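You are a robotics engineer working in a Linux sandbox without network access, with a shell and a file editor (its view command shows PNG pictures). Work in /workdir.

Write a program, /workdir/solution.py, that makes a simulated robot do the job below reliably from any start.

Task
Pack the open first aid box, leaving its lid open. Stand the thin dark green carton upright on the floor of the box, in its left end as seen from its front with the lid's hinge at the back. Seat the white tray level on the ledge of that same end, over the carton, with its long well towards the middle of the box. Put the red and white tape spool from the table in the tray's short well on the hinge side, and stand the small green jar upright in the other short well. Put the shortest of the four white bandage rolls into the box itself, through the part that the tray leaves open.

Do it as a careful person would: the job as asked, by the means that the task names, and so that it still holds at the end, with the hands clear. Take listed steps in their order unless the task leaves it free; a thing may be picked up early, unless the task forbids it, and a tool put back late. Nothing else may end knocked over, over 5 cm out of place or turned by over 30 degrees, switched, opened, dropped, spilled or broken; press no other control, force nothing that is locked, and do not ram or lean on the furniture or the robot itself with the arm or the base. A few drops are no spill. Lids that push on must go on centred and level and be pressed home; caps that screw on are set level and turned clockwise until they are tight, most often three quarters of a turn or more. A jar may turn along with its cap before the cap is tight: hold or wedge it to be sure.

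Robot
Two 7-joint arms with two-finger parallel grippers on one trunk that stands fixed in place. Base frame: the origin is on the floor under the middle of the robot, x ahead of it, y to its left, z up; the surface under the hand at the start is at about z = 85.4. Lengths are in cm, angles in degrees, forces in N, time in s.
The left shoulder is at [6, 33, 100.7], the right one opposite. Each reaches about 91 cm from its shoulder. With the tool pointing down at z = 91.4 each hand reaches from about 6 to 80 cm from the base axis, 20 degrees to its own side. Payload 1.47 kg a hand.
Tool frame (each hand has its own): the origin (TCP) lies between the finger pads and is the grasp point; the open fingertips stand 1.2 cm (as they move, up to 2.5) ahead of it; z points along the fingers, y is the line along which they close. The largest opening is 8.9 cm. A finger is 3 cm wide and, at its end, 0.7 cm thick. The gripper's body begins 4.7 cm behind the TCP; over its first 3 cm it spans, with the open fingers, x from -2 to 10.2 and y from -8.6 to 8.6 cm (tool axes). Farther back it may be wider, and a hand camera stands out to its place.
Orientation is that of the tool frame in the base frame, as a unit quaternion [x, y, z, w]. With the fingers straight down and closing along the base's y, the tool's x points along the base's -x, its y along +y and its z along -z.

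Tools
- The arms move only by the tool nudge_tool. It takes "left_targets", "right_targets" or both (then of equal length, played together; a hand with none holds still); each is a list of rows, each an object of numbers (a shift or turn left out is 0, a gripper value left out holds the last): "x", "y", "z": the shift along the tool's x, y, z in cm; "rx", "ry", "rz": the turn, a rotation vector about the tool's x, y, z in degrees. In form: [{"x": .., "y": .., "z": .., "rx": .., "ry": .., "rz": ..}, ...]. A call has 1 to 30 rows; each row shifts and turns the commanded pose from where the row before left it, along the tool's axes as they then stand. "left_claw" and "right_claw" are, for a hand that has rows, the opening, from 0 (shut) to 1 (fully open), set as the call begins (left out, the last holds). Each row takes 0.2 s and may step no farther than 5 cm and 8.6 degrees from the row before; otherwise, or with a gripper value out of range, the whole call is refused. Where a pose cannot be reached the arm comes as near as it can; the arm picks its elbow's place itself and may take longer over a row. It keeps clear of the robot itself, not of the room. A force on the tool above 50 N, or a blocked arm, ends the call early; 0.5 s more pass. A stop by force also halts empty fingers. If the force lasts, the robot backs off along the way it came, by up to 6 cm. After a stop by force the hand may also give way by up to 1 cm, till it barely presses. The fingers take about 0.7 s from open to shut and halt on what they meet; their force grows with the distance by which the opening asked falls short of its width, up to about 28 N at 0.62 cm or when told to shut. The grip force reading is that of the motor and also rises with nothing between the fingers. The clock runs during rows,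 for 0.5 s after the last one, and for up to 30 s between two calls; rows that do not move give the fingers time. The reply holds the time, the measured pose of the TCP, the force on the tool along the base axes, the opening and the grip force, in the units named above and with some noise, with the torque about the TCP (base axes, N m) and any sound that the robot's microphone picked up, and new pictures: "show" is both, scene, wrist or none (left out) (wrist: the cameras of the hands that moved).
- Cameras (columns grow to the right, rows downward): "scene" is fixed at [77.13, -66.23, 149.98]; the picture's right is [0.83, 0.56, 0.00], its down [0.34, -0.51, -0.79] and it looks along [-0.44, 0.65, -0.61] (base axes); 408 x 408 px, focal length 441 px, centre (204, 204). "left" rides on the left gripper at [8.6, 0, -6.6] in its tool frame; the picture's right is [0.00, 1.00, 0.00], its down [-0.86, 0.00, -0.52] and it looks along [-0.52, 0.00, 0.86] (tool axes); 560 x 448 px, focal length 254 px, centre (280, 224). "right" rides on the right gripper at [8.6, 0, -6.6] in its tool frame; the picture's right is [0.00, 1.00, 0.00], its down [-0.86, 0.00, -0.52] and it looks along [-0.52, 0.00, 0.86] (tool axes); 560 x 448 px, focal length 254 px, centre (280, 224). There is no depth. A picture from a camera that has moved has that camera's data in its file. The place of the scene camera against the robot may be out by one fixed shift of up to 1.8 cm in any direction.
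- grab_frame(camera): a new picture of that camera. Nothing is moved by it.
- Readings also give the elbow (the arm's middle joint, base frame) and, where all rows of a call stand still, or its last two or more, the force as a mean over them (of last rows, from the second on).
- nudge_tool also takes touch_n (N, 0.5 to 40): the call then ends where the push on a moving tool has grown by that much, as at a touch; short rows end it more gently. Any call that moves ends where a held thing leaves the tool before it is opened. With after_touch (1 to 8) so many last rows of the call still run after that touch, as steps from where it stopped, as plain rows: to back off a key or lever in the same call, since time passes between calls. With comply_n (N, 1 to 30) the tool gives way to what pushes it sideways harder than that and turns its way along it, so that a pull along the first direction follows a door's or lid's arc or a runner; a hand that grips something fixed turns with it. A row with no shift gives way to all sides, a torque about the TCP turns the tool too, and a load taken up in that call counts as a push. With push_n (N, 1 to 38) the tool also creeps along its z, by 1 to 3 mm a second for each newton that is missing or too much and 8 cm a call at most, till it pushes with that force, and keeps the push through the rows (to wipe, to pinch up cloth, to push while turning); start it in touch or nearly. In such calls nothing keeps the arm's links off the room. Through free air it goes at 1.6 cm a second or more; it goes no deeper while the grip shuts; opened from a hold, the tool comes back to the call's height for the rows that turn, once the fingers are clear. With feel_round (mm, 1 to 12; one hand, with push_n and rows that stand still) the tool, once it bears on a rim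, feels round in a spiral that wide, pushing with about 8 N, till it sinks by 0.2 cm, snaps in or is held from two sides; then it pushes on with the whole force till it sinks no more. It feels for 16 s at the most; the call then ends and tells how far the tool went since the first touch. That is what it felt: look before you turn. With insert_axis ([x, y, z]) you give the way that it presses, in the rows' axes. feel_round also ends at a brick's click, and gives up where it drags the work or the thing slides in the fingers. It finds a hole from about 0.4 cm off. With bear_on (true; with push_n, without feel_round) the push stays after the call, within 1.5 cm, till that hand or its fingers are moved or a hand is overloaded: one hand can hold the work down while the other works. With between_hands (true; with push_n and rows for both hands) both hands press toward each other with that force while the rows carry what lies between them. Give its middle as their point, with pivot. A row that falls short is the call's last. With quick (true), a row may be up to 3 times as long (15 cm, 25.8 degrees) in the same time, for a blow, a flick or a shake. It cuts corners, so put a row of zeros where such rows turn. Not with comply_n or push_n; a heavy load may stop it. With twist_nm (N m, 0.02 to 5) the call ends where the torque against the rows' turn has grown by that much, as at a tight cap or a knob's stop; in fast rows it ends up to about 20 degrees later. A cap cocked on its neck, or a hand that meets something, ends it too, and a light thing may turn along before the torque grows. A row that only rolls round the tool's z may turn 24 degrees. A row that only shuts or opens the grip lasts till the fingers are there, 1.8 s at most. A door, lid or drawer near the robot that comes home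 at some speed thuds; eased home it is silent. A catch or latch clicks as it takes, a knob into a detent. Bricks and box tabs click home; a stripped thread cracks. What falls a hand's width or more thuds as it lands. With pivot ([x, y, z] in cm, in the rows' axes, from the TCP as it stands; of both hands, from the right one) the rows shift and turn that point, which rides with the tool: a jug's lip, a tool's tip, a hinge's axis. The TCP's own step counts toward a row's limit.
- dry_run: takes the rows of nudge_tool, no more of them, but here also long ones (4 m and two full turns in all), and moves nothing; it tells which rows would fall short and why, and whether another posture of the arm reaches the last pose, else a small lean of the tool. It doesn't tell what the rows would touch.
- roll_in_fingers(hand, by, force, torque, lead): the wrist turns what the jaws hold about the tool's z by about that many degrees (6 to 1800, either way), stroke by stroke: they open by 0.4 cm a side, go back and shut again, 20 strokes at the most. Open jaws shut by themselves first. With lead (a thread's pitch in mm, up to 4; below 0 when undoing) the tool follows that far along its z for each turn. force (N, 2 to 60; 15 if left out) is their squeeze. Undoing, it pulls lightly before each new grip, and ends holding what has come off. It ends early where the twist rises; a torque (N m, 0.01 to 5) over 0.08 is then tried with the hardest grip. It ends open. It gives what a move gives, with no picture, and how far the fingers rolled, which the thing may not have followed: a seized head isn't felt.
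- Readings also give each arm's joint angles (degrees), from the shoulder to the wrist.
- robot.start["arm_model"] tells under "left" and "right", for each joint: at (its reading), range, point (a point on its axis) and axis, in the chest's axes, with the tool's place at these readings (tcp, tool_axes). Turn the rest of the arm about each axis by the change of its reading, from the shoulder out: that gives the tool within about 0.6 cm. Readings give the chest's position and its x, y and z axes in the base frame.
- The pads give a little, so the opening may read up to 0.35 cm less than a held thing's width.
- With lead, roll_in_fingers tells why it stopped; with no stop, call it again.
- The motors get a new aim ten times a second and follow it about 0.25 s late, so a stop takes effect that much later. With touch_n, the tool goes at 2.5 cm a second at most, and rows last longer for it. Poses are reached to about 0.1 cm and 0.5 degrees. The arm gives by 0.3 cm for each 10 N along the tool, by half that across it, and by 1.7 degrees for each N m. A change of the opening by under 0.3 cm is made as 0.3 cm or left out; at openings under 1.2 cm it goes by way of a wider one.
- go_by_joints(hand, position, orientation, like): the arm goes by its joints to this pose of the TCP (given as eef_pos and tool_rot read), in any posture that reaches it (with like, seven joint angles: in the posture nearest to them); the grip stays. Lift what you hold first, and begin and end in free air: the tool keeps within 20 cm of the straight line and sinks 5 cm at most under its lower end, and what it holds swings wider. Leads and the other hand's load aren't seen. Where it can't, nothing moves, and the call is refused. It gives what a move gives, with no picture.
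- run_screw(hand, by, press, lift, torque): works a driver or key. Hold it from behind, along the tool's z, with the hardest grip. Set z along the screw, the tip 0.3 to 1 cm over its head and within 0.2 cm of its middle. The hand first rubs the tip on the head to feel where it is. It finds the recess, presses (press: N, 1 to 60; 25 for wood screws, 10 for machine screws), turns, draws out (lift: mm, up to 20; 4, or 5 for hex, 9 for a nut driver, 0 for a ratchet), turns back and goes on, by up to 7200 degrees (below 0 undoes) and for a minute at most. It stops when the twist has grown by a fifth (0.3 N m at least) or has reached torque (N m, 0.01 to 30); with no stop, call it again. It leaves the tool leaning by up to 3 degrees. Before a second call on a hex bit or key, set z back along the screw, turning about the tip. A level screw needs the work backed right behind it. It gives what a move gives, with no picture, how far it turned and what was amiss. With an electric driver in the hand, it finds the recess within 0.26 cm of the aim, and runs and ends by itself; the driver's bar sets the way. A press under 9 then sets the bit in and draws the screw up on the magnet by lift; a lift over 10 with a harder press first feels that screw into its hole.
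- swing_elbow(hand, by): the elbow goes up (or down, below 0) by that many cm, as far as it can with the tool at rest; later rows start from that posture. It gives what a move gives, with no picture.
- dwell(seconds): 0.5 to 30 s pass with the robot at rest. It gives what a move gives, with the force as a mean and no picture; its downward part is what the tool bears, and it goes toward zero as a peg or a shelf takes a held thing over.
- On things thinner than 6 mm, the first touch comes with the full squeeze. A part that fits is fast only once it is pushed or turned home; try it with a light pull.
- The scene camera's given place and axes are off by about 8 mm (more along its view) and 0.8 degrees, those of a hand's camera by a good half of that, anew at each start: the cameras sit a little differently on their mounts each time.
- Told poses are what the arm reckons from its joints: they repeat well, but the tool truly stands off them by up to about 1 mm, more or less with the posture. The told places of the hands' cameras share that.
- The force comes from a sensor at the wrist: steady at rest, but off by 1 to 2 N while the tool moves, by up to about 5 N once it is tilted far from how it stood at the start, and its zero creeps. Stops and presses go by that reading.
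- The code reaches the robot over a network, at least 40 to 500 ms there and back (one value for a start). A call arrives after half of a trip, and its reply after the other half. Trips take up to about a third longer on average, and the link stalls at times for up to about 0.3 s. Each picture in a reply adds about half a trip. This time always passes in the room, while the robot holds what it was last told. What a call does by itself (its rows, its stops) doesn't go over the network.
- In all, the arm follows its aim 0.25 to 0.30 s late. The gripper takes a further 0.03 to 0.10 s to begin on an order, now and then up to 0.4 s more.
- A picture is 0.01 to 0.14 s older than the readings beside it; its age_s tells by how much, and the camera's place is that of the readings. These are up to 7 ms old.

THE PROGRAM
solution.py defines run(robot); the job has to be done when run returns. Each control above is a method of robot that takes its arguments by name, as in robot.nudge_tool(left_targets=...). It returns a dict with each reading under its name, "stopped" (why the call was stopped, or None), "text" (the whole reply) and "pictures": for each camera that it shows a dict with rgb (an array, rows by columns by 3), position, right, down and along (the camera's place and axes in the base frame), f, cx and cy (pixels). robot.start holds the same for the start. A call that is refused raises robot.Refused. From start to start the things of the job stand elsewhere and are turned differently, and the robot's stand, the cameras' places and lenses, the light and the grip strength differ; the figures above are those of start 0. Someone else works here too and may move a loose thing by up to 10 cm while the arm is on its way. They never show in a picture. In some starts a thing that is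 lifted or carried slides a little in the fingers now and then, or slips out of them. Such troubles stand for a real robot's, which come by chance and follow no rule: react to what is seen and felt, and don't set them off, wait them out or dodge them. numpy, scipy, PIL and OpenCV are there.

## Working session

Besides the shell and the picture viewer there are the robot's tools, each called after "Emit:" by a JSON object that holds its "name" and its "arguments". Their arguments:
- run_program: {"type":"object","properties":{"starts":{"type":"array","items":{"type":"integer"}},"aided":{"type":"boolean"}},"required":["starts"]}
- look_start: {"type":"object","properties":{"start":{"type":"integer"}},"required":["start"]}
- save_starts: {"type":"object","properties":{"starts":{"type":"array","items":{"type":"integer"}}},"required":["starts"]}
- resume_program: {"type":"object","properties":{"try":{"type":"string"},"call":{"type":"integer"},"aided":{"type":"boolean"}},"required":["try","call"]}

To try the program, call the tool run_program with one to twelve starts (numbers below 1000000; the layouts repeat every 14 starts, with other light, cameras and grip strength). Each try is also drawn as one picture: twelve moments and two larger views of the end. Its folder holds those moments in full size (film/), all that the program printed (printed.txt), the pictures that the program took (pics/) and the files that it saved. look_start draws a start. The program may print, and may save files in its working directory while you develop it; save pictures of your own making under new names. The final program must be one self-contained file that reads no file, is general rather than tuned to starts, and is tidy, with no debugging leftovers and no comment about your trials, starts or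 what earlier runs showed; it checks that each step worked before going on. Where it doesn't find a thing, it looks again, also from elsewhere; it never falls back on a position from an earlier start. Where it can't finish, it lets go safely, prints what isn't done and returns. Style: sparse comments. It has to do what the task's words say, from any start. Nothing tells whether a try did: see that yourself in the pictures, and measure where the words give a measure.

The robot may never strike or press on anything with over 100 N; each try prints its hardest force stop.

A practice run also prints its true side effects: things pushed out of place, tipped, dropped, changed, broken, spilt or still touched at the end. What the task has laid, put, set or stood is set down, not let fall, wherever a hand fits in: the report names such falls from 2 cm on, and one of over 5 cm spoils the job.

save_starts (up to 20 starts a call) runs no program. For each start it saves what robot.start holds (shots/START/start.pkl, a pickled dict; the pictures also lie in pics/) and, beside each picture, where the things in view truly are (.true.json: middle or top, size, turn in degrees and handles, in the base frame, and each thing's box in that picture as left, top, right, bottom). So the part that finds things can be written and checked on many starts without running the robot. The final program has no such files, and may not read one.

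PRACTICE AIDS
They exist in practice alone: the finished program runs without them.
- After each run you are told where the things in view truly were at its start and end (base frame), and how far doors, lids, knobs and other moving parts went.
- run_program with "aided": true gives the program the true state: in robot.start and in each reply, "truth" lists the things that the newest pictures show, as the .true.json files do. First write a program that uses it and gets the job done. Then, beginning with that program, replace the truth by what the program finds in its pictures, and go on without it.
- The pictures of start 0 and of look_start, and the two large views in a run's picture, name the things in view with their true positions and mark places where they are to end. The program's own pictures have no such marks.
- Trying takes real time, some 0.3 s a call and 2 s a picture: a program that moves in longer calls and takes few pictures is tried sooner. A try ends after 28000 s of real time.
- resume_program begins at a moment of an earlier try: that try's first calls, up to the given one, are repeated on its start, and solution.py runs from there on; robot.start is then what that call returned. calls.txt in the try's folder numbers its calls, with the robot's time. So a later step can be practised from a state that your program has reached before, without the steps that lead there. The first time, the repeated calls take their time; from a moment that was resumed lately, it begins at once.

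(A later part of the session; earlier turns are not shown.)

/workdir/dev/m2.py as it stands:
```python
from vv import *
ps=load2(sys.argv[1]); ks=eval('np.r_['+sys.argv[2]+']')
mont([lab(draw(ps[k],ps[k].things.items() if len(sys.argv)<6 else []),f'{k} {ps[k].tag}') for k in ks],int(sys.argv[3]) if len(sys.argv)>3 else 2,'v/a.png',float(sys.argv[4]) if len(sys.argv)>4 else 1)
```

Emit:
{"name": "run_program", "arguments": {"starts": [29,31,32,33,34,35,36,37,38,39,40,41]}}

```text
start 29: the program ran to its end; ended at 258 s after 126 calls; force stops 0; side effects: none; picture: runs/011_start29/film.png
truly, at the start (base frame, cm): dark green carton middle [39.3, 18.2, 88.4], turned 1.0 degrees; left end of the first aid box top [60.4, 6.8, 85.6], turned -95.0 degrees; white tray middle [31.9, 6.7, 86.8], turned 94.0 degrees; first aid box ledge top [60.4, 6.9, 94.5], turned -95.0 degrees; tape spool middle [49.2, -24.5, 86.6], turned -75.0 degrees; tray's back well top [28.5, 4.9, 85.6], turned 94.0 degrees; green balm jar middle [38.4, -15.6, 87.8], turned -95.0 degrees; tray's front well top [35.5, 5.3, 85.6], turned 94.0 degrees; short bandage roll middle [63.2, -24.9, 86.6]; first aid box middle [60.2, 0.6, 91.6], turned -95.0 degrees; balm jar lid middle [38.4, -15.6, 90.0], turned -95.0 degrees; white tape cover middle [49.2, -24.5, 86.7], turned -75.0 degrees; bandage roll middle [58.4, -27.8, 86.5]; light blue carton middle [62.1, -1.8, 88.9], turned -94.0 degrees; red latch middle [76.0, -0.8, 113.5], turned to -20.0 degrees (shut 0.0, open 80.0); first aid box lid middle [75.4, -0.7, 104.5], turned to 115.0 degrees (shut 0.0, open 115.0)
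truly, at the end (base frame, cm): dark green carton middle [60.4, 6.7, 88.7], turned -25.0 degrees; left end of the first aid box top [60.4, 6.8, 85.6], turned -95.0 degrees; white tray middle [60.4, 6.8, 96.0], turned -95.0 degrees; first aid box ledge top [60.4, 6.9, 94.5], turned -95.0 degrees; tape spool middle [64.1, 8.1, 96.1], turned -94.0 degrees; tray's back well top [64.0, 8.1, 94.8], turned -95.0 degrees; green balm jar middle [57.1, 8.7, 97.3], turned -84.0 degrees; tray's front well top [57.0, 8.7, 94.8], turned -95.0 degrees; short bandage roll middle [59.0, -7.8, 86.9]; first aid box middle [60.2, 0.6, 91.6], turned -95.0 degrees; gauze packet middle [55.9, -36.9, 85.8]; bandage roll middle [58.1, -27.9, 86.5]; balm jar lid middle [57.1, 8.7, 99.5], turned -84.0 degrees
truly, parts that move: red latch turns from 0 (shut) to 80 (open) degrees: -20 at the start, -20 to -20 on the way, -20 at the end; first aid box lid turns from 0 (shut) to 115 (open) degrees: 115 at the start, 115 to 115 on the way, 115 at the end; red carrying handle turns from 0 (shut) to 90 (open) degrees: 0 at the start, 0 to 0.1 on the way, 0.1 at the end
The box is packed.
time 257.6

start 31: the program ran to its end; ended at 313 s after 130 calls; force stops 0; side effects: none; picture: runs/011_start31/film.png
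truly, at the start (base frame, cm): dark green carton middle [37.5, 9.2, 87.3], turned -62.0 degrees; left end of the first aid box top [57.5, -0.6, 84.5], turned -95.0 degrees; white tray middle [31.1, -7.6, 85.7], turned 36.0 degrees; first aid box ledge top [57.5, -0.5, 93.4], turned -95.0 degrees; tape spool middle [46.2, -31.8, 85.5], turned -75.0 degrees; tray's back well top [27.7, -5.7, 84.5], turned 36.0 degrees; green balm jar middle [35.3, -22.8, 86.7], turned -95.0 degrees; tray's front well top [31.8, -11.4, 84.5], turned 36.0 degrees; short bandage roll middle [60.1, -32.3, 85.4]; first aid box middle [57.2, -6.8, 90.4], turned -95.0 degrees; balm jar lid middle [35.3, -22.8, 88.9], turned -95.0 degrees; red latch middle [73.0, -8.2, 112.3], turned to -20.0 degrees (shut 0.0, open 80.0); first aid box lid middle [72.4, -8.2, 103.4], turned to 115.0 degrees (shut 0.0, open 115.0); light blue carton middle [59.1, -9.2, 87.8], turned -94.0 degrees; red carrying handle middle [72.5, -8.2, 100.6], turned to 0.0 degrees (shut 0.0, open 90.0); white tape cover middle [46.2, -31.8, 85.5], turned -75.0 degrees
truly, at the end (base frame, cm): dark green carton middle [57.4, -0.5, 87.6], turned 155.0 degrees; left end of the first aid box top [57.5, -0.6, 84.5], turned -95.0 degrees; white tray middle [57.4, -0.6, 94.9], turned -95.0 degrees; first aid box ledge top [57.5, -0.5, 93.4], turned -95.0 degrees; tape spool middle [61.3, 0.7, 95.0], turned -81.0 degrees; tray's back well top [61.0, 0.7, 93.7], turned -95.0 degrees; green balm jar middle [54.2, 1.3, 96.2], turned 170.0 degrees; tray's front well top [54.1, 1.3, 93.7], turned -95.0 degrees; short bandage roll middle [55.9, -15.1, 85.7]; first aid box middle [57.2, -6.8, 90.4], turned -95.0 degrees; gauze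 packet middle [52.7, -44.2, 84.7]; bandage roll middle [55.1, -35.1, 85.4]
truly, parts that move: red latch turns from 0 (shut) to 80 (open) degrees: -20 at the start, -20 to -20 on the way, -20 at the end; first aid box lid turns from 0 (shut) to 115 (open) degrees: 115 at the start, 115 to 115 on the way, 115 at the end; red carrying handle turns from 0 (shut) to 90 (open) degrees: 0 at the start, 0 to 0.2 on the way, 0.2 at the end
The box is packed.
time 312.7

start 32: the program ran to its end; ended at 262 s after 128 calls; force stops 0; side effects: none; picture: runs/011_start32/film.png
truly, at the start (base frame, cm): dark green carton middle [34.1, 20.1, 88.2], turned -83.0 degrees; left end of the first aid box top [54.1, 12.6, 85.4], turned -83.0 degrees; white tray middle [28.1, 5.9, 86.7], turned 44.0 degrees; first aid box ledge top [54.1, 12.7, 94.4], turned -83.0 degrees; tape spool middle [49.4, -20.3, 86.5], turned -63.0 degrees; tray's back well top [24.5, 7.3, 85.4], turned 44.0 degrees; green balm jar middle [37.0, -13.8, 87.6], turned -83.0 degrees; tray's front well top [29.4, 2.2, 85.4], turned 44.0 degrees; short bandage roll middle [63.2, -18.0, 86.4]; first aid box middle [55.1, 6.4, 91.4], turned -83.0 degrees; red latch middle [70.8, 8.3, 113.3], turned to -20.0 degrees (shut 0.0, open 80.0); balm jar lid middle [37.0, -13.8, 89.8], turned -83.0 degrees; first aid box lid middle [70.2, 8.2, 104.4], turned to 115.0 degrees (shut 0.0, open 115.0); light blue carton middle [57.5, 4.5, 88.7], turned -82.0 degrees; red carrying handle middle [70.4, 8.2, 101.6], turned to 0.0 degrees (shut 0.0, open 90.0)
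truly, at the end (base frame, cm): dark green carton middle [54.0, 12.6, 88.5], turned -154.0 degrees; white tray middle [54.1, 12.4, 95.9], turned -83.0 degrees; first aid box ledge top [54.1, 12.7, 94.4], turned -83.0 degrees; tape spool middle [57.4, 14.5, 96.0], turned 21.0 degrees; tray's back well top [57.4, 14.5, 94.6], turned -83.0 degrees; green balm jar middle [50.5, 13.6, 97.1], turned -15.0 degrees; tray's front well top [50.4, 13.6, 94.6], turned -83.0 degrees; short bandage roll middle [55.6, -2.0, 86.7]; first aid box middle [55.1, 6.4, 91.4], turned -83.0 degrees; balm jar lid middle [50.5, 13.6, 99.3], turned -15.0 degrees; gauze packet middle [58.4, -31.1, 85.6]; white tape cover middle [57.4, 14.5, 96.0], turned 21.0 degrees; bandage roll middle [59.0, -21.7, 86.4]
truly, parts that move: red latch turns from 0 (shut) to 80 (open) degrees: -20 at the start, -20 to -20 on the way, -20 at the end; first aid box lid turns from 0 (shut) to 115 (open) degrees: 115 at the start, 115 to 115 on the way, 115 at the end; red carrying handle turns from 0 (shut) to 90 (open) degrees: 0 at the start, 0 to 0.1 on the way, 0.1 at the end
The box is packed.
time 261.7

start 33: the program ran to its end; ended at 475 s after 300 calls; force stops 0; side effects: none; picture: runs/011_start33/film.png
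truly, at the start (base frame, cm): dark green carton middle [42.0, 10.7, 88.3], turned 13.0 degrees; left end of the first aid box top [62.5, 1.3, 85.5], turned -93.0 degrees; white tray middle [34.0, -7.9, 86.8], turned -43.0 degrees; first aid box ledge top [62.5, 1.4, 94.4], turned -93.0 degrees; tape spool middle [52.3, -30.3, 86.6], turned -73.0 degrees; tray's back well top [35.3, -4.2, 85.5], turned -43.0 degrees; green balm jar middle [41.1, -21.7, 87.7], turned -93.0 degrees; tray's front well top [30.5, -9.3, 85.5], turned -43.0 degrees; short bandage roll middle [66.2, -30.3, 86.5]; first aid box middle [62.4, -4.9, 91.5], turned -93.0 degrees; balm jar lid middle [41.1, -21.7, 89.9], turned -93.0 degrees; white tape cover middle [52.3, -30.3, 86.6], turned -73.0 degrees; red latch middle [78.2, -5.8, 113.4], turned to -20.0 degrees (shut 0.0, open 80.0)
truly, at the end (base frame, cm): dark green carton middle [62.8, 1.1, 88.6], turned -4.0 degrees; left end of the first aid box top [62.5, 1.3, 85.5], turned -93.0 degrees; white tray middle [48.5, -7.0, 92.1], turned -93.0 degrees; first aid box ledge top [62.5, 1.4, 94.4], turned -93.0 degrees; tape spool middle [52.3, -30.3, 86.6], turned -73.0 degrees; tray's back well top [51.5, -5.6, 94.5], turned -93.0 degrees; green balm jar middle [41.1, -21.7, 87.7], turned -93.0 degrees; tray's front well top [47.9, -5.4, 88.5], turned -93.0 degrees; short bandage roll middle [66.2, -30.3, 86.5]; first aid box middle [62.5, -4.9, 91.5], turned -93.0 degrees; balm jar lid middle [41.1, -21.7, 89.9], turned -93.0 degrees; white tape cover middle [52.3, -30.3, 86.6], turned -73.0 degrees; gauze packet middle [59.3, -42.5, 85.7]; bandage roll middle [61.5, -33.4, 86.4]
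truly, parts that move: red latch turns from 0 (shut) to 80 (open) degrees: -20 at the start, -20 to -20 on the way, -20 at the end; first aid box lid turns from 0 (shut) to 115 (open) degrees: 115 at the start, 115 to 115 on the way, 115 at the end; red carrying handle turns from 0 (shut) to 90 (open) degrees: 0 at the start, 0 to 0 on the way, 0 at the end
carton: it slipped out of the fingers
tray: it slipped out of the fingers
tray: it was not found
tray: it was not found
tray: it was not found
tray: it was not found
tray: it was not found
tray: it was not found
Stopped: the tray could not be packed
Not packed: tray, spool, jar, roll
time 474.6

start 34: the program ran to its end; ended at 273 s after 126 calls; force stops 0; side effects: none; picture: runs/011_start34/film.png
truly, at the start (base frame, cm): dark green carton middle [37.7, 18.4, 88.6], turned 1.0 degrees; left end of the first aid box top [59.9, 8.0, 85.8], turned -90.0 degrees; white tray middle [38.1, 5.0, 87.0], turned 177.0 degrees; first aid box ledge top [59.9, 8.1, 94.7], turned -90.0 degrees; tape spool middle [51.5, -24.2, 86.8], turned -70.0 degrees; tray's back well top [39.5, 1.4, 85.8], turned 177.0 degrees; green balm jar middle [39.9, -16.2, 88.0], turned -90.0 degrees; tray's front well top [39.9, 8.4, 85.8], turned 177.0 degrees; short bandage roll middle [65.4, -23.4, 86.7]; first aid box middle [60.2, 1.8, 91.8], turned -90.0 degrees; balm jar lid middle [39.9, -16.2, 90.2], turned -90.0 degrees; red latch middle [76.1, 1.8, 113.7], turned to -20.0 degrees (shut 0.0, open 80.0); first aid box lid middle [75.5, 1.8, 104.7], turned to 115.0 degrees (shut 0.0, open 115.0)
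truly, at the end (base frame, cm): dark green carton middle [59.8, 8.0, 88.9], turned -20.0 degrees; left end of the first aid box top [59.9, 8.0, 85.8], turned -90.0 degrees; white tray middle [59.9, 8.1, 96.2], turned -90.0 degrees; first aid box ledge top [59.9, 8.1, 94.7], turned -90.0 degrees; tape spool middle [63.6, 9.7, 96.3], turned -86.0 degrees; tray's back well top [63.4, 9.7, 95.0], turned -90.0 degrees; green balm jar middle [56.4, 9.7, 97.5], turned -148.0 degrees; tray's front well top [56.4, 9.7, 95.0], turned -90.0 degrees; short bandage roll middle [59.7, -6.7, 87.1]; first aid box middle [60.2, 1.8, 91.8], turned -90.0 degrees; gauze packet middle [59.2, -35.9, 86.0]; balm jar lid middle [56.4, 9.7, 99.7], turned -148.0 degrees; bandage roll middle [60.4, -26.9, 86.7]
truly, parts that move: red latch turns from 0 (shut) to 80 (open) degrees: -20 at the start, -20 to -20 on the way, -20 at the end; first aid box lid turns from 0 (shut) to 115 (open) degrees: 115 at the start, 115 to 115 on the way, 115 at the end; red carrying handle turns from 0 (shut) to 90 (open) degrees: 0 at the start, 0 to 0.1 on the way, 0.1 at the end
The box is packed.
time 272.6

start 35: the program ran to its end; ended at 338 s after 154 calls; force stops 0; side effects: none; picture: runs/011_start35/film.png
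truly, at the start (base frame, cm): dark green carton middle [38.2, 13.3, 87.5], turned -96.0 degrees; left end of the first aid box top [56.1, 1.5, 84.7], turned -96.0 degrees; white tray middle [30.5, 2.4, 85.9], turned -82.0 degrees; first aid box ledge top [56.1, 1.6, 93.6], turned -96.0 degrees; tape spool middle [44.4, -29.5, 85.7], turned -76.0 degrees; tray's back well top [33.8, 4.5, 84.7], turned -82.0 degrees; green balm jar middle [33.7, -20.4, 86.9], turned -96.0 degrees; tray's front well top [26.8, 3.5, 84.7], turned -82.0 degrees; short bandage roll middle [58.3, -30.2, 85.6]; first aid box middle [55.8, -4.7, 90.7], turned -96.0 degrees; balm jar lid middle [33.7, -20.4, 89.1], turned -96.0 degrees; white tape cover middle [44.4, -29.5, 85.7], turned -76.0 degrees; red latch middle [71.5, -6.3, 112.6], turned to -20.0 degrees (shut 0.0, open 80.0); bandage roll middle [53.5, -33.0, 85.6]; light blue carton middle [57.7, -7.1, 88.0], turned -95.0 degrees; first aid box lid middle [70.9, -6.3, 103.6], turned to 115.0 degrees (shut 0.0, open 115.0)
truly, at the end (base frame, cm): white tray middle [56.1, 1.5, 95.1], turned -96.0 degrees; first aid box ledge top [56.1, 1.6, 93.6], turned -96.0 degrees; tape spool middle [60.0, 2.7, 95.2], turned -55.0 degrees; tray's back well top [59.8, 2.8, 93.9], turned -96.0 degrees; green balm jar middle [53.1, 3.5, 96.4], turned -16.0 degrees; tray's front well top [52.8, 3.5, 93.9], turned -96.0 degrees; short bandage roll middle [54.4, -13.0, 86.0]; first aid box middle [55.8, -4.7, 90.7], turned -96.0 degrees; gauze packet middle [50.8, -42.0, 84.9]; bandage roll middle [53.6, -32.3, 85.8]; bandage roll middle [63.6, -46.1, 85.6]; balm jar lid middle [53.1, 3.5, 98.6], turned -16.0 degrees; bandage roll middle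 [67.9, -40.0, 85.7]
truly, parts that move: red latch turns from 0 (shut) to 80 (open) degrees: -20 at the start, -20 to -20 on the way, -20 at the end; first aid box lid turns from 0 (shut) to 115 (open) degrees: 115 at the start, 115 to 115 on the way, 115 at the end; red carrying handle turns from 0 (shut) to 90 (open) degrees: 0 at the start, 0 to 0.1 on the way, 0.1 at the end
carton: it slipped out of the fingers
The box is packed.
time 337.9

start 36: the program ran to its end; ended at 248 s after 125 calls; force stops 0; side effects: none; picture: runs/011_start36/film.png
truly, at the start (base frame, cm): dark green carton middle [38.6, 21.0, 88.5], turned -98.0 degrees; left end of the first aid box top [57.9, 12.5, 85.7], turned -83.0 degrees; white tray middle [36.5, 7.8, 87.0], turned -16.0 degrees; first aid box ledge top [57.9, 12.6, 94.7], turned -83.0 degrees; tape spool middle [53.5, -20.4, 86.8], turned -63.0 degrees; tray's back well top [35.9, 11.6, 85.7], turned -16.0 degrees; green balm jar middle [41.0, -13.9, 87.9], turned -83.0 degrees; tray's front well top [34.0, 4.9, 85.7], turned -16.0 degrees; short bandage roll middle [67.2, -18.0, 86.7]; first aid box middle [59.0, 6.4, 91.7], turned -83.0 degrees; balm jar lid middle [41.0, -13.9, 90.1], turned -83.0 degrees
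truly, at the end (base frame, cm): dark green carton middle [58.0, 12.4, 88.8], turned -153.0 degrees; white tray middle [58.0, 12.4, 96.2], turned -83.0 degrees; first aid box ledge top [57.9, 12.6, 94.7], turned -83.0 degrees; tape spool middle [61.4, 14.2, 96.3], turned 18.0 degrees; tray's back well top [61.2, 14.4, 94.9], turned -83.0 degrees; green balm jar middle [54.4, 13.5, 97.4], turned -16.0 degrees; tray's front well top [54.3, 13.5, 94.9], turned -83.0 degrees; short bandage roll middle [59.5, -2.1, 87.0]; first aid box middle [59.0, 6.4, 91.7], turned -83.0 degrees; balm jar lid middle [54.4, 13.5, 99.6], turned -16.0 degrees; gauze packet middle [62.5, -31.2, 85.9]; white tape cover middle [61.4, 14.2, 96.3], turned 18.0 degrees; bandage roll middle [62.8, -22.2, 86.6]
truly, parts that move: red latch turns from 0 (shut) to 80 (open) degrees: -20 at the start, -20 to -20 on the way, -20 at the end; first aid box lid turns from 0 (shut) to 115 (open) degrees: 115 at the start, 115 to 115 on the way, 115 at the end; red carrying handle turns from 0 (shut) to 90 (open) degrees: 0 at the start, 0 to 0.1 on the way, 0.1 at the end
The box is packed.
time 248.2

start 37: the program ran to its end; ended at 310 s after 126 calls; force stops 0; side effects: none; picture: runs/011_start37/film.png
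truly, at the start (base frame, cm): dark green carton middle [36.1, 19.5, 88.8], turned 30.0 degrees; left end of the first aid box top [56.7, 6.0, 86.0], turned -95.0 degrees; white tray middle [27.5, 6.0, 87.3], turned 146.0 degrees; first aid box ledge top [56.7, 6.1, 94.9], turned -95.0 degrees; tape spool middle [45.4, -25.2, 87.1], turned -75.0 degrees; tray's back well top [26.9, 2.2, 86.0], turned 146.0 degrees; green balm jar middle [34.6, -16.2, 88.2], turned -95.0 degrees; tray's front well top [30.8, 8.0, 86.0], turned 146.0 degrees; short bandage roll middle [59.4, -25.7, 87.0]; first aid box middle [56.5, -0.2, 92.0], turned -95.0 degrees; balm jar lid middle [34.6, -16.2, 90.4], turned -95.0 degrees; white tape cover middle [45.4, -25.2, 87.1], turned -75.0 degrees; bandage roll middle [54.6, -28.6, 86.9]; red latch middle [72.2, -1.6, 113.9], turned to -20.0 degrees (shut 0.0, open 80.0)
truly, at the end (base frame, cm): dark green carton middle [56.8, 6.0, 89.1], turned 15.0 degrees; left end of the first aid box top [56.7, 6.0, 86.0], turned -95.0 degrees; white tray middle [56.8, 6.0, 96.5], turned -96.0 degrees; first aid box ledge top [56.7, 6.1, 94.9], turned -95.0 degrees; tape spool middle [60.6, 7.3, 96.6], turned -87.0 degrees; tray's back well top [60.4, 7.3, 95.2], turned -96.0 degrees; green balm jar middle [53.5, 8.0, 97.7], turned -161.0 degrees; tray's front well top [53.4, 8.0, 95.2], turned -96.0 degrees; short bandage roll middle [55.2, -8.5, 87.3]; first aid box middle [56.5, -0.2, 92.0], turned -95.0 degrees; gauze packet middle [52.0, -37.6, 86.2]; bandage roll middle [54.3, -28.6, 86.9]; balm jar lid middle [53.5, 8.0, 99.9], turned -161.0 degrees; bandage roll middle [64.8, -41.5, 86.9]
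truly, parts that move: red latch turns from 0 (shut) to 80 (open) degrees: -20 at the start, -20 to -20 on the way, -20 at the end; first aid box lid turns from 0 (shut) to 115 (open) degrees: 115 at the start, 115 to 115 on the way, 115 at the end; red carrying handle turns from 0 (shut) to 90 (open) degrees: 0 at the start, 0 to 0.2 on the way, 0.2 at the end
The box is packed.
time 309.9

start 38: the program ran to its end; ended at 311 s after 128 calls; force stops 0; side effects: none; picture: runs/011_start38/film.png
truly, at the start (base frame, cm): dark green carton middle [38.1, 14.2, 88.6], turned -103.0 degrees; left end of the first aid box top [59.2, 4.8, 85.8], turned -90.0 degrees; white tray middle [30.5, -4.5, 87.0], turned 10.0 degrees; first aid box ledge top [59.2, 4.9, 94.7], turned -90.0 degrees; tape spool middle [50.7, -27.4, 86.8], turned -70.0 degrees; tray's back well top [28.3, -1.3, 85.8], turned 10.0 degrees; green balm jar middle [39.1, -19.4, 88.0], turned -90.0 degrees; tray's front well top [29.5, -8.2, 85.8], turned 10.0 degrees; short bandage roll middle [64.7, -26.6, 86.8]; first aid box middle [59.5, -1.4, 91.8], turned -90.0 degrees; balm jar lid middle [39.1, -19.4, 90.2], turned -90.0 degrees; white tape cover middle [50.7, -27.4, 86.9], turned -70.0 degrees
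truly, at the end (base frame, cm): dark green carton middle [59.2, 4.8, 88.9], turned 160.0 degrees; white tray middle [59.2, 4.7, 96.2], turned -90.0 degrees; first aid box ledge top [59.2, 4.9, 94.7], turned -90.0 degrees; tape spool middle [63.0, 6.2, 96.3], turned -71.0 degrees; tray's back well top [62.7, 6.3, 95.0], turned -90.0 degrees; green balm jar middle [55.9, 6.4, 97.5], turned -106.0 degrees; tray's front well top [55.7, 6.3, 95.0], turned -90.0 degrees; short bandage roll middle [59.0, -9.9, 87.1]; first aid box middle [59.5, -1.4, 91.8], turned -90.0 degrees; gauze packet middle [58.4, -39.1, 86.0]; bandage roll middle [59.8, -30.2, 86.7]; balm jar lid middle [55.9, 6.4, 99.7], turned -106.0 degrees
truly, parts that move: red latch turns from 0 (shut) to 80 (open) degrees: -20 at the start, -20 to -20 on the way, -20 at the end; first aid box lid turns from 0 (shut) to 115 (open) degrees: 115 at the start, 115 to 115 on the way, 115 at the end; red carrying handle turns from 0 (shut) to 90 (open) degrees: 0 at the start, 0 to 0.2 on the way, 0.2 at the end
The box is packed.
time 311.3

start 39: the program ran to its end; ended at 455 s after 203 calls; force stops 0; side effects: none; picture: runs/011_start39/film.png
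truly, at the start (base frame, cm): dark green carton middle [34.1, 19.6, 87.7], turned -127.0 degrees; left end of the first aid box top [57.0, 9.1, 84.9], turned -87.0 degrees; white tray middle [36.9, 6.2, 86.2], turned -157.0 degrees; first aid box ledge top [57.0, 9.2, 93.9], turned -87.0 degrees; tape spool middle [50.3, -23.5, 86.0], turned -67.0 degrees; tray's back well top [39.8, 3.6, 84.9], turned -157.0 degrees; green balm jar middle [38.3, -16.1, 87.1], turned -87.0 degrees; tray's front well top [37.0, 10.0, 84.9], turned -157.0 degrees; short bandage roll middle [64.2, -22.0, 85.9]; first aid box middle [57.7, 2.9, 90.9], turned -87.0 degrees; balm jar lid middle [38.3, -16.1, 89.3], turned -87.0 degrees; white tape cover middle [50.3, -23.5, 86.0], turned -67.0 degrees; red latch middle [73.5, 3.7, 112.8], turned to -20.0 degrees (shut 0.0, open 80.0); light blue carton middle [59.9, 0.8, 88.2], turned -86.0 degrees; bandage roll middle [59.9, -25.5, 85.9]; first aid box lid middle [72.9, 3.7, 103.9], turned to 115.0 degrees (shut 0.0, open 115.0)
truly, at the end (base frame, cm): dark green carton middle [57.1, 9.2, 88.0], turned -157.0 degrees; left end of the first aid box top [57.0, 9.1, 84.9], turned -87.0 degrees; white tray middle [57.1, 9.0, 95.4], turned -87.0 degrees; first aid box ledge top [57.0, 9.2, 93.9], turned -87.0 degrees; tape spool middle [60.7, 11.0, 95.5], turned -27.0 degrees; tray's back well top [60.5, 10.8, 94.1], turned -87.0 degrees; green balm jar middle [53.7, 10.6, 96.6], turned -110.0 degrees; tray's front well top [53.5, 10.5, 94.1], turned -87.0 degrees; short bandage roll middle [57.6, -5.6, 86.2]; first aid box middle [57.7, 2.9, 90.9], turned -87.0 degrees; gauze packet middle [58.7, -34.8, 85.1]; balm jar lid middle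 [53.7, 10.6, 98.8], turned -110.0 degrees; bandage roll middle [59.4, -25.6, 85.9]; white tape cover middle [60.7, 11.0, 95.5], turned -27.0 degrees
truly, parts that move: red latch turns from 0 (shut) to 80 (open) degrees: -20 at the start, -20 to -20 on the way, -20 at the end; first aid box lid turns from 0 (shut) to 115 (open) degrees: 115 at the start, 115 to 115 on the way, 115 at the end; red carrying handle turns from 0 (shut) to 90 (open) degrees: 0 at the start, 0 to 0.2 on the way, 0.2 at the end
spool: it slipped out of the fingers
spool: the hand cannot get at it
spool: the hand cannot get at it
The box is packed.
time 455.2

start 40: the program ran to its end; ended at 315 s after 170 calls; force stops 0; side effects: none; picture: runs/011_start40/film.png
truly, at the start (base frame, cm): dark green carton middle [45.9, 11.4, 88.5], turned -96.0 degrees; left end of the first aid box top [63.8, -0.2, 85.7], turned -96.0 degrees; white tray middle [40.1, -9.0, 87.0], turned -171.0 degrees; first aid box ledge top [63.8, -0.1, 94.7], turned -96.0 degrees; tape spool middle [52.2, -31.4, 86.8], turned -76.0 degrees; tray's back well top [42.2, -12.2, 85.7], turned -171.0 degrees; green balm jar middle [41.5, -22.3, 87.9], turned -96.0 degrees; tray's front well top [41.2, -5.2, 85.7], turned -171.0 degrees; short bandage roll middle [66.2, -32.0, 86.7]; first aid box middle [63.5, -6.4, 91.7], turned -96.0 degrees; balm jar lid middle [41.5, -22.3, 90.1], turned -96.0 degrees; white tape cover middle [52.2, -31.4, 86.8], turned -76.0 degrees
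truly, at the end (base frame, cm): dark green carton middle [64.0, -0.1, 88.8], turned -145.0 degrees; left end of the first aid box top [63.8, -0.2, 85.7], turned -96.0 degrees; white tray middle [63.9, -0.2, 96.2], turned -96.0 degrees; first aid box ledge top [63.8, -0.1, 94.7], turned -96.0 degrees; tape spool middle [67.7, 1.1, 96.3], turned -91.0 degrees; tray's back well top [67.5, 1.1, 94.9], turned -96.0 degrees; green balm jar middle [60.6, 1.8, 97.4], turned -120.0 degrees; tray's front well top [60.6, 1.8, 94.9], turned -96.0 degrees; short bandage roll middle [62.2, -14.8, 87.0]; first aid box middle [63.5, -6.4, 91.7], turned -96.0 degrees; gauze packet middle [58.7, -43.8, 85.9]; bandage roll middle [61.1, -34.7, 86.7]
truly, parts that move: first aid box lid turns from 0 (shut) to 115 (open) degrees: 115 at the start, 115 to 115 on the way, 115 at the end; red carrying handle turns from 0 (shut) to 90 (open) degrees: 0 at the start, 0 to 0.1 on the way, 0.1 at the end
carton: it was not found
The box is packed.
time 314.7

start 41: the program ran to its end; ended at 318 s after 145 calls; force stops 0; side effects: none; picture: runs/011_start41/film.png
truly, at the start (base frame, cm): dark green carton middle [38.4, 9.9, 87.7], turned 35.0 degrees; left end of the first aid box top [59.4, -0.9, 84.9], turned -95.0 degrees; white tray middle [39.5, -10.6, 86.2], turned 71.0 degrees; first aid box ledge top [59.4, -0.8, 93.8], turned -95.0 degrees; tape spool middle [48.0, -32.1, 86.0], turned -75.0 degrees; tray's back well top [35.7, -11.0, 84.9], turned 71.0 degrees; green balm jar middle [37.2, -23.1, 87.1], turned -95.0 degrees; tray's front well top [42.3, -13.2, 84.9], turned 71.0 degrees; short bandage roll middle [61.9, -32.7, 85.9];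 first aid box middle [59.1, -7.1, 90.9], turned -95.0 degrees; balm jar lid middle [37.2, -23.1, 89.3], turned -95.0 degrees; white tape cover middle [48.0, -32.1, 86.0], turned -75.0 degrees
truly, at the end (base frame, cm): dark green carton middle [59.4, -0.9, 88.0], turned -5.0 degrees; left end of the first aid box top [59.4, -0.9, 84.9], turned -95.0 degrees; white tray middle [59.4, -1.1, 95.4], turned -96.0 degrees; first aid box ledge top [59.4, -0.8, 93.8], turned -95.0 degrees; tape spool middle [63.2, 0.3, 95.5], turned -81.0 degrees; tray's back well top [63.0, 0.2, 94.1], turned -96.0 degrees; green balm jar middle [56.1, 0.8, 96.6], turned -76.0 degrees; tray's front well top [56.1, 0.9, 94.1], turned -96.0 degrees; short bandage roll middle [57.9, -15.5, 86.2]; first aid box middle [59.1, -7.1, 90.9], turned -95.0 degrees; gauze packet middle [54.5, -44.6, 85.1]; bandage roll middle [56.9, -35.5, 85.8]
truly, parts that move: red latch turns from 0 (shut) to 80 (open) degrees: -20 at the start, -20 to -20 on the way, -20 at the end; first aid box lid turns from 0 (shut) to 115 (open) degrees: 115 at the start, 115 to 115 on the way, 115 at the end; red carrying handle turns from 0 (shut) to 90 (open) degrees: 0 at the start, 0 to 0.1 on the way, 0.1 at the end
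carton: it slipped out of the fingers
The box is packed.
time 318.1
```

```bash
cd /workdir/runs; for s in 33 39 40 35 41; do echo == $s; grep -v "follow\|study_box\|False" 011_start$s/dbg.txt | cut -c1-150 | grep -v "go_above (None" | head -32; done
```

```text
== 33
[40s p8 cpu6.9] survey ['box', 'carton', 'tray', 'spool', 'jar', 'roll', 'blue carton']
[60s p10 cpu0.9] sight ('carton', 2, '[42.0, 10.67, 88.31] yaw 102.5 tilt 0.0')
[70s p12 cpu0.1] pick ('carton', 'left', '[41.91, 11.1, 91.35] yaw -77.5 tilt 170.0', 2.15, 26.6)
   let go carton [62.48, 1.6, 106.04] yaw -93.5 tilt 169.8
[87s p16 cpu0.9] sight ('carton', 2, '[62.82, 1.01, 88.31] yaw 86.3 tilt 0.0')
[92s p18 cpu0.7] sight ('tray', 2, '[34.04, -7.92, 86.8] yaw -43.4 tilt 0.0')
[101s p20 cpu0.1] pick ('tray', 'left', '[33.43, -7.35, 88.74] yaw -43.4 tilt 160.0', 0.26, 24.9)
   let go tray [56.95, 0.28, 103.82] yaw -82.5 tilt 161.1
== 39
[48s p8 cpu6.4] survey ['box', 'carton', 'tray', 'spool', 'jar', 'roll', 'blue carton']
[69s p10 cpu0.8] sight ('carton', 2, '[34.14, 19.62, 87.69] yaw 143.3 tilt 0.0')
[81s p12 cpu0.1] pick ('carton', 'left', '[34.14, 19.62, 90.51] yaw -36.7 tilt 180.0', 2.17, 12.4)
[86s p13 cpu0.0] review ('[57.38, 2.96, 84.61] yaw -87.0 tilt 0.0', [-0.1, -0.0, 2.85])
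   let go carton [57.16, 9.22, 90.87] yaw -66.9 tilt 179.5
[107s p15 cpu1.0] sight ('carton', 2, '[57.21, 9.27, 87.99] yaw 112.5 tilt 0.0')
[114s p17 cpu0.7] sight ('tray', 2, '[36.99, 6.18, 86.18] yaw -157.3 tilt 0.0')
[127s p19 cpu0.1] pick ('tray', 'left', '[36.99, 6.18, 87.76] yaw -157.3 tilt 180.0', 0.28, 17.6)
[132s p20 cpu0.1] review ('[57.38, 2.95, 84.61] yaw -87.0 tilt 0.0', [-0.01, -0.02, 1.61])
   let go tray [57.12, 9.08, 97.05] yaw -87.0 tilt 179.4
[149s p22 cpu0.3] sight ('tray', 2, '[57.15, 9.06, 95.4] yaw -87.0 tilt 0.2')
[156s p24 cpu0.5] sight ('spool', 2, '[50.38, -23.5, 85.96] yaw -5.5 tilt 0.0')
[172s p26 cpu0.1] pick ('spool', 'right', '[49.58, -23.63, 87.71] yaw 9.5 tilt 160.0', 4.09, 20.5)
   let go spool [49.44, -23.43, 102.27] yaw 9.4 tilt 159.9
[237s p42 cpu0.8] sight ('spool', 2, '[47.66, -24.83, 86.71] yaw -60.7 tilt 90.0')
[262s p48 cpu0.1] sight ('spool', 2, '[47.69, -24.89, 86.71] yaw -59.3 tilt 90.0')
[284s p54 cpu0.1] sight ('spool', 2, '[47.71, -24.9, 86.71] yaw 120.3 tilt 90.0')
[296s p56 cpu0.1] pick ('spool', 'right', '[49.3, -23.97, 88.16] yaw 30.3 tilt 145.0', 4.09, 20.9)
[301s p56 cpu0.0] go_above (array([ 47.7104074, -24.9016909]), '[46.96, -26.2, 87.62] yaw 60.0 tilt 125.0')
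   let go spool [46.99, -26.19, 87.99] yaw 60.0 tilt 124.7
[319s p58 cpu0.6] sight ('spool', 2, '[47.76, -24.85, 85.96] yaw -0.6 tilt 0.0')
[330s p60 cpu0.1] pick ('spool', 'right', '[46.97, -25.06, 87.71] yaw 14.4 tilt 160.0', 4.2, 20.4)
[337s p61 cpu0.0] review ('[57.38, 3.0, 84.61] yaw -87.4 tilt 0.0', [0.19, -0.0, 1.94])
   let go spool [59.82, 10.98, 97.25] yaw 2.5 tilt 159.8
[352s p63 cpu0.8] sight ('spool', 2, '[60.67, 11.06, 95.48] yaw 0.4 tilt 0.0')
[360s p65 cpu1.0] sight ('jar', 2, '[38.31, -16.11, 87.31] yaw 0.2 tilt 0.0')
[373s p67 cpu0.1] pick ('jar', 'right', '[37.96, -16.31, 88.0] yaw 30.2 tilt 170.0', 4.27, 21.3)
[378s p68 cpu0.0] review ('[57.33, 3.01, 84.61] yaw -87.2 tilt 0.0', [0.25, 0.0, 0.72])
   let go jar [53.21, 10.62, 97.49] yaw 2.5 tilt 169.7
[395s p70 cpu1.0] sight ('jar', 2, '[53.6, 10.67, 96.83] yaw 5.4 tilt 0.0')
[402s p72 cpu0.2] sight ('roll', 2, '[64.25, -21.67, 85.86] yaw 1.3 tilt 0.0')
[413s p74 cpu0.1] pick ('roll', 'right', '[62.15, -21.72, 87.79] yaw 1.3 tilt 140.0', 1.68, 9.9)
== 40
[40s p8 cpu6.7] survey ['box', 'carton', 'tray', 'spool', 'jar', 'roll', 'blue carton']
[67s p12 cpu0.8] sight ('carton', 2, '[45.91, 11.44, 88.52] yaw 174.1 tilt 0.0')
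[76s p14 cpu0.1] pick ('carton', 'left', '[45.47, 11.48, 91.56] yaw -5.9 tilt 170.0', 2.16, 13.2)
[81s p15 cpu0.0] review ('[63.31, -6.4, 85.44] yaw -95.6 tilt 0.0', [-0.14, 0.0, 2.99])
   let go carton [63.76, 0.16, 91.81] yaw -55.5 tilt 170.1
[155s p37 cpu1.0] sight ('carton', 2, '[64.0, -0.1, 88.82] yaw 125.6 tilt 0.0')
[161s p39 cpu0.7] sight ('tray', 2, '[40.12, -8.99, 87.01] yaw -171.5 tilt 0.0')
[169s p41 cpu0.1] pick ('tray', 'right', '[39.29, -9.11, 88.95] yaw 8.5 tilt 160.0', 0.28, 19.4)
[174s p42 cpu0.1] review ('[63.19, -6.33, 85.44] yaw -96.0 tilt 0.0', [0.18, -0.01, 2.24])
   let go tray [63.78, -1.08, 98.2] yaw 84.3 tilt 160.3
[187s p44 cpu0.3] sight ('tray', 2, '[63.9, -0.19, 96.09] yaw -95.9 tilt 0.4')
[193s p46 cpu0.6] sight ('spool', 2, '[52.25, -31.36, 86.79] yaw -21.0 tilt 0.0')
[202s p48 cpu0.1] pick ('spool', 'right', '[51.07, -31.54, 88.6] yaw 9.0 tilt 150.0', 4.2, 21.9)
[208s p49 cpu0.0] review ('[63.23, -6.29, 85.44] yaw -96.2 tilt 0.0', [0.17, 0.0, 2.19])
   let go spool [66.46, 1.27, 98.07] yaw -6.4 tilt 150.0
[220s p51 cpu1.0] sight ('spool', 2, '[67.75, 1.1, 96.17] yaw 3.2 tilt 0.0')
[230s p53 cpu0.9] sight ('jar', 2, '[41.48, -22.3, 88.14] yaw 3.7 tilt 0.0')
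[239s p55 cpu0.1] pick ('jar', 'right', '[41.09, -22.43, 88.83] yaw 18.7 tilt 170.0', 4.24, 17.9)
[245s p56 cpu0.0] review ('[63.19, -6.36, 85.44] yaw -95.9 tilt 0.0', [0.4, 0.0, 0.83])
   let go jar [60.11, 1.9, 98.36] yaw -6.0 tilt 169.7
[258s p58 cpu1.0] sight ('jar', 2, '[60.62, 1.84, 97.52] yaw 1.8 tilt 0.0')
[271s p60 cpu0.2] sight ('roll', 2, '[66.24, -31.83, 86.69] yaw -7.7 tilt 0.0')
[279s p62 cpu0.1] pick ('roll', 'right', '[64.15, -31.55, 88.61] yaw -7.7 tilt 140.0', 1.72, 9.7)
[284s p63 cpu0.0] review ('[63.23, -6.45, 85.44] yaw -95.9 tilt 0.0', [0.25, 0.0, 2.86])
   let go roll [62.49, -14.24, 90.34] yaw -95.9 tilt 170.2
[304s p65 cpu0.0] sight ('roll', 2, '[62.6, -14.73, 86.99] yaw 87.3 tilt 0.0')
[309s p67 cpu0.3] sight ('tray', 2, '[63.89, -0.16, 96.11] yaw -96.1 tilt 0.2')
[309s p67 cpu1.0] sight ('spool', 2, '[67.75, 1.11, 96.19] yaw 3.2 tilt 0.0')
[309s p67 cpu1.0] sight ('jar', 2, '[60.6, 1.87, 97.54] yaw -2.1 tilt 0.0')
== 35
[44s p8 cpu7.3] survey ['box', 'carton', 'tray', 'spool', 'jar', 'roll', 'blue carton']
[73s p12 cpu0.7] sight ('carton', 2, '[38.27, 13.34, 87.46] yaw -5.9 tilt 0.0')
[84s p14 cpu0.1] pick ('carton', 'left', '[38.7, 13.3, 90.5] yaw -5.9 tilt 170.0', 2.17, 13.8)
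   let go carton [38.66, 13.18, 102.16] yaw -5.8 tilt 170.4
[108s p20 cpu0.8] sight ('carton', 2, '[38.38, 13.28, 87.46] yaw -5.6 tilt 0.0')
[119s p22 cpu0.1] pick ('carton', 'left', '[38.81, 13.24, 90.5] yaw -5.6 tilt 170.0', 2.17, 13.8)
[124s p23 cpu0.0] review ('[55.52, -4.58, 84.38] yaw -95.9 tilt 0.0', [0.03, 0.0, 3.11])
   let go carton [56.09, 1.15, 90.84] yaw -96.1 tilt 170.1
[144s p25 cpu1.0] sight ('carton', 2, '[56.14, 1.59, 87.76] yaw 83.8 tilt 0.0')
[150s p27 cpu0.7] sight ('tray', 2, '[30.58, 2.44, 85.95] yaw -81.8 tilt 0.0')
[160s p29 cpu0.1] pick ('tray', 'left', '[30.58, 2.44, 87.52] yaw -81.8 tilt 180.0', 0.27, 20.2)
[165s p30 cpu0.1] review ('[55.5, -4.57, 84.38] yaw -95.9 tilt 0.0', [0.13, 0.0, 2.3])
   let go tray [56.15, 1.72, 97.46] yaw -96.4 tilt 178.0
[182s p32 cpu0.3] sight ('tray', 2, '[56.2, 1.56, 95.1] yaw -96.2 tilt 0.2')
[191s p34 cpu0.6] sight ('spool', 2, '[44.33, -29.52, 85.73] yaw 2.2 tilt 0.0')
[203s p36 cpu0.1] pick ('spool', 'right', '[43.61, -29.14, 87.48] yaw -27.8 tilt 160.0', 4.1, 20.4)
[209s p37 cpu0.0] review ('[55.52, -4.62, 84.38] yaw -96.2 tilt 0.0', [0.21, -0.0, 1.93])
   let go spool [59.12, 2.8, 96.92] yaw -6.9 tilt 160.0
[224s p39 cpu1.3] sight ('spool', 2, '[59.97, 2.69, 95.18] yaw 0.9 tilt 0.0')
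[240s p41 cpu1.1] sight ('jar', 2, '[33.72, -20.4, 87.08] yaw 1.7 tilt 0.0')
[251s p43 cpu0.1] pick ('jar', 'left', '[33.68, -19.21, 87.98] yaw -88.3 tilt 150.0', 4.26, 18.8)
[257s p44 cpu0.0] review ('[55.52, -4.62, 84.38] yaw -96.0 tilt 0.0', [0.62, 0.0, 1.3])
   let go jar [51.85, 3.66, 97.37] yaw -6.0 tilt 149.7
[275s p46 cpu1.0] sight ('jar', 2, '[53.13, 3.55, 96.53] yaw 2.4 tilt 0.0')
[285s p48 cpu0.2] sight ('roll', 2, '[58.34, -30.06, 85.63] yaw -7.8 tilt 0.0')
[295s p50 cpu0.1] pick ('roll', 'right', '[56.25, -29.78, 87.55] yaw -7.8 tilt 140.0', 1.67, 10.9)
[301s p51 cpu0.0] review ('[55.42, -4.68, 84.38] yaw -95.9 tilt 0.0', [0.29, 0.0, 2.74])
   let go roll [54.63, -12.43, 89.24] yaw -95.9 tilt 169.7
[322s p53 cpu0.1] sight ('roll', 2, '[54.69, -13.24, 85.93] yaw 87.8 tilt 0.0')
[328s p55 cpu0.3] sight ('tray', 2, '[56.16, 1.55, 95.06] yaw -96.4 tilt 0.5')
[328s p55 cpu1.0] sight ('spool', 2, '[60.01, 2.72, 95.14] yaw 0.0 tilt 0.0')
[328s p55 cpu1.0] sight ('jar', 2, '[53.07, 3.52, 96.49] yaw 1.9 tilt 0.0')
== 41
[43s p8 cpu6.9] survey ['box', 'carton', 'tray', 'spool', 'jar', 'roll', 'blue carton']
[64s p10 cpu0.8] sight ('carton', 2, '[38.42, 9.88, 87.73] yaw 125.9 tilt 0.0')
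[73s p12 cpu0.1] pick ('carton', 'left', '[38.16, 10.23, 90.77] yaw -54.1 tilt 170.0', 2.16, 16.4)
   let go carton [38.21, 10.28, 99.63] yaw -54.3 tilt 170.2
[88s p16 cpu0.9] sight ('carton', 2, '[38.67, 9.76, 87.73] yaw 128.8 tilt 0.0')
[98s p18 cpu0.1] pick ('carton', 'left', '[38.4, 10.09, 90.77] yaw -51.2 tilt 170.0', 2.16, 16.4)
[103s p19 cpu0.0] review ('[58.85, -7.1, 84.65] yaw -95.3 tilt 0.0', [-0.19, -0.0, 3.02])
   let go carton [59.47, -0.57, 91.01] yaw -95.1 tilt 170.1
[123s p21 cpu1.2] sight ('carton', 2, '[59.47, -0.92, 88.03] yaw 85.0 tilt 0.0')
[129s p23 cpu0.6] sight ('tray', 2, '[39.63, -10.63, 86.22] yaw 71.3 tilt 0.0')
[140s p25 cpu0.1] pick ('tray', 'left', '[39.49, -11.03, 88.02] yaw -108.7 tilt 170.0', 0.29, 24.6)
[149s p26 cpu0.1] review ('[58.81, -7.07, 84.65] yaw -95.5 tilt 0.0', [-0.07, 0.01, 2.43])
   let go tray [59.47, -0.41, 97.78] yaw 84.3 tilt 168.6
[167s p28 cpu0.3] sight ('tray', 2, '[59.47, -1.04, 95.39] yaw -95.5 tilt 0.3')
[177s p30 cpu0.6] sight ('spool', 2, '[48.05, -32.22, 86.0] yaw 0.3 tilt 0.0')
[187s p32 cpu0.1] pick ('spool', 'right', '[47.23, -32.22, 87.74] yaw 0.3 tilt 160.0', 4.08, 16.3)
[193s p33 cpu0.0] review ('[58.91, -7.03, 84.65] yaw -95.5 tilt 0.0', [0.22, -0.0, 2.02])
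   let go spool [62.36, 0.35, 97.28] yaw -5.5 tilt 160.1
[208s p35 cpu1.2] sight ('spool', 2, '[63.33, 0.28, 95.47] yaw 1.2 tilt 0.0')
[219s p37 cpu0.9] sight ('jar', 2, '[37.22, -23.16, 87.35] yaw 2.1 tilt 0.0')
[234s p39 cpu0.1] pick ('jar', 'right', '[36.85, -22.97, 88.04] yaw -27.9 tilt 170.0', 4.25, 27.1)
[240s p40 cpu0.0] review ('[58.85, -7.09, 84.65] yaw -95.5 tilt 0.0', [0.27, -0.0, 0.77])
   let go jar [55.76, 0.89, 97.6] yaw -5.7 tilt 169.8
[263s p42 cpu0.9] sight ('jar', 2, '[56.22, 0.84, 96.82] yaw 0.2 tilt 0.0')
[270s p44 cpu0.2] sight ('roll', 2, '[62.09, -32.53, 85.9] yaw -7.2 tilt 0.0')
[279s p46 cpu0.1] pick ('roll', 'right', '[60.01, -32.26, 87.82] yaw -7.2 tilt 140.0', 1.68, 10.5)
[285s p47 cpu0.0] review ('[58.87, -7.15, 84.65] yaw -95.5 tilt 0.0', [0.37, 0.0, 2.86])
   let go roll [58.2, -14.81, 89.57] yaw -95.6 tilt 169.9
[307s p49 cpu0.0] sight ('roll', 2, '[58.43, -14.92, 86.2] yaw 88.4 tilt 0.0')
[312s p51 cpu0.3] sight ('tray', 2, '[59.48, -1.03, 95.39] yaw -95.7 tilt 0.6')
[312s p51 cpu1.0] sight ('spool', 2, '[63.35, 0.27, 95.47] yaw 0.1 tilt 0.0')
[312s p51 cpu1.0] sight ('jar', 2, '[56.19, 0.83, 96.82] yaw -0.7 tilt 0.0')
```

View /workdir/runs/011_start33/film.png

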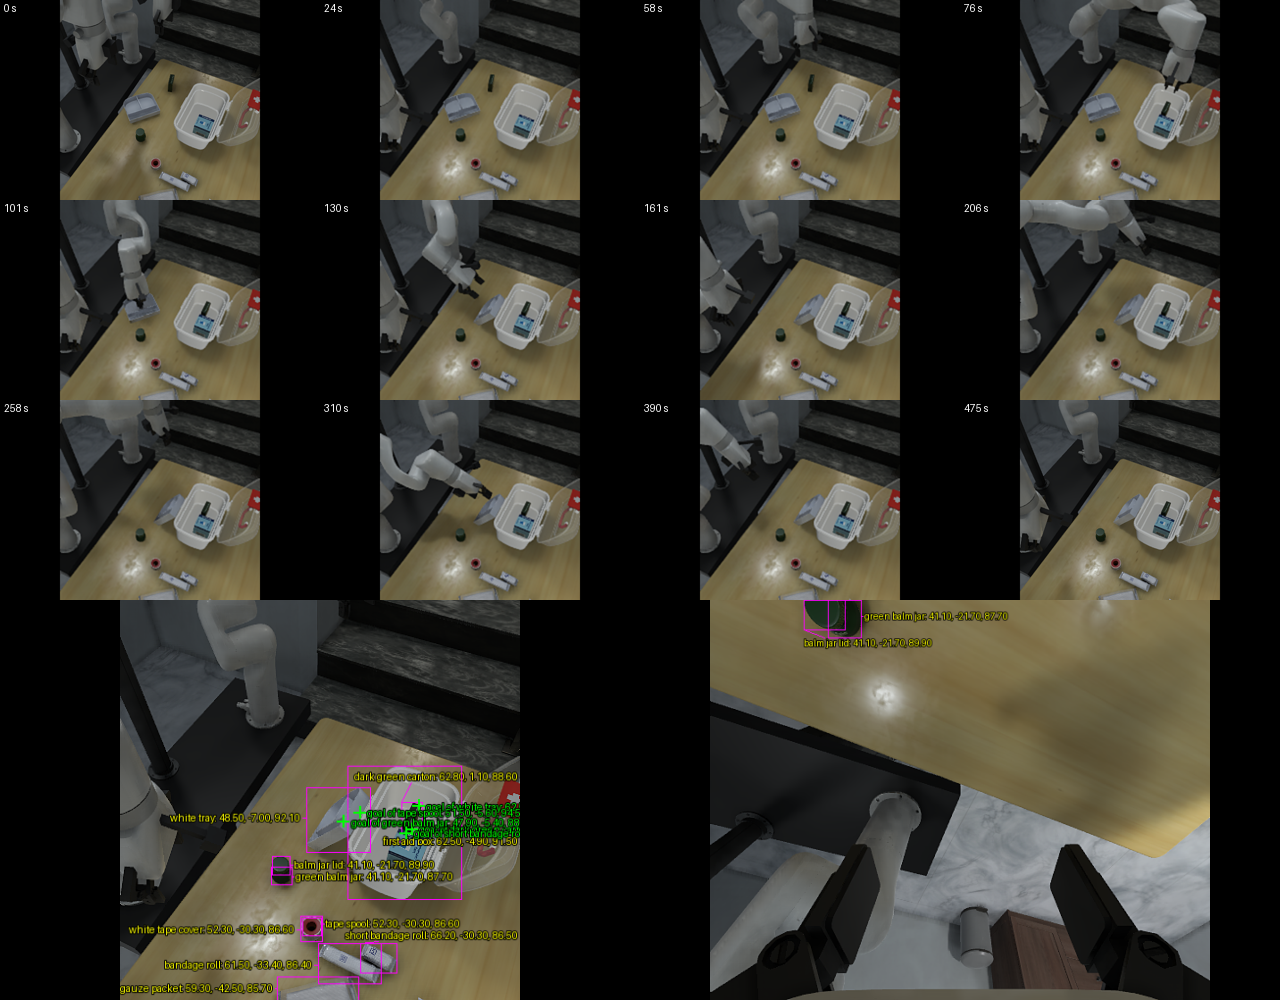

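```bash
cd /workdir/dev; python m2.py 011_start40 15:21,35,36 4 0.6; cp v/a.png v/b.png; python m2.py 011_start39 26:34,40:42,46:48 4 0.6
```

```text
(no output)
```

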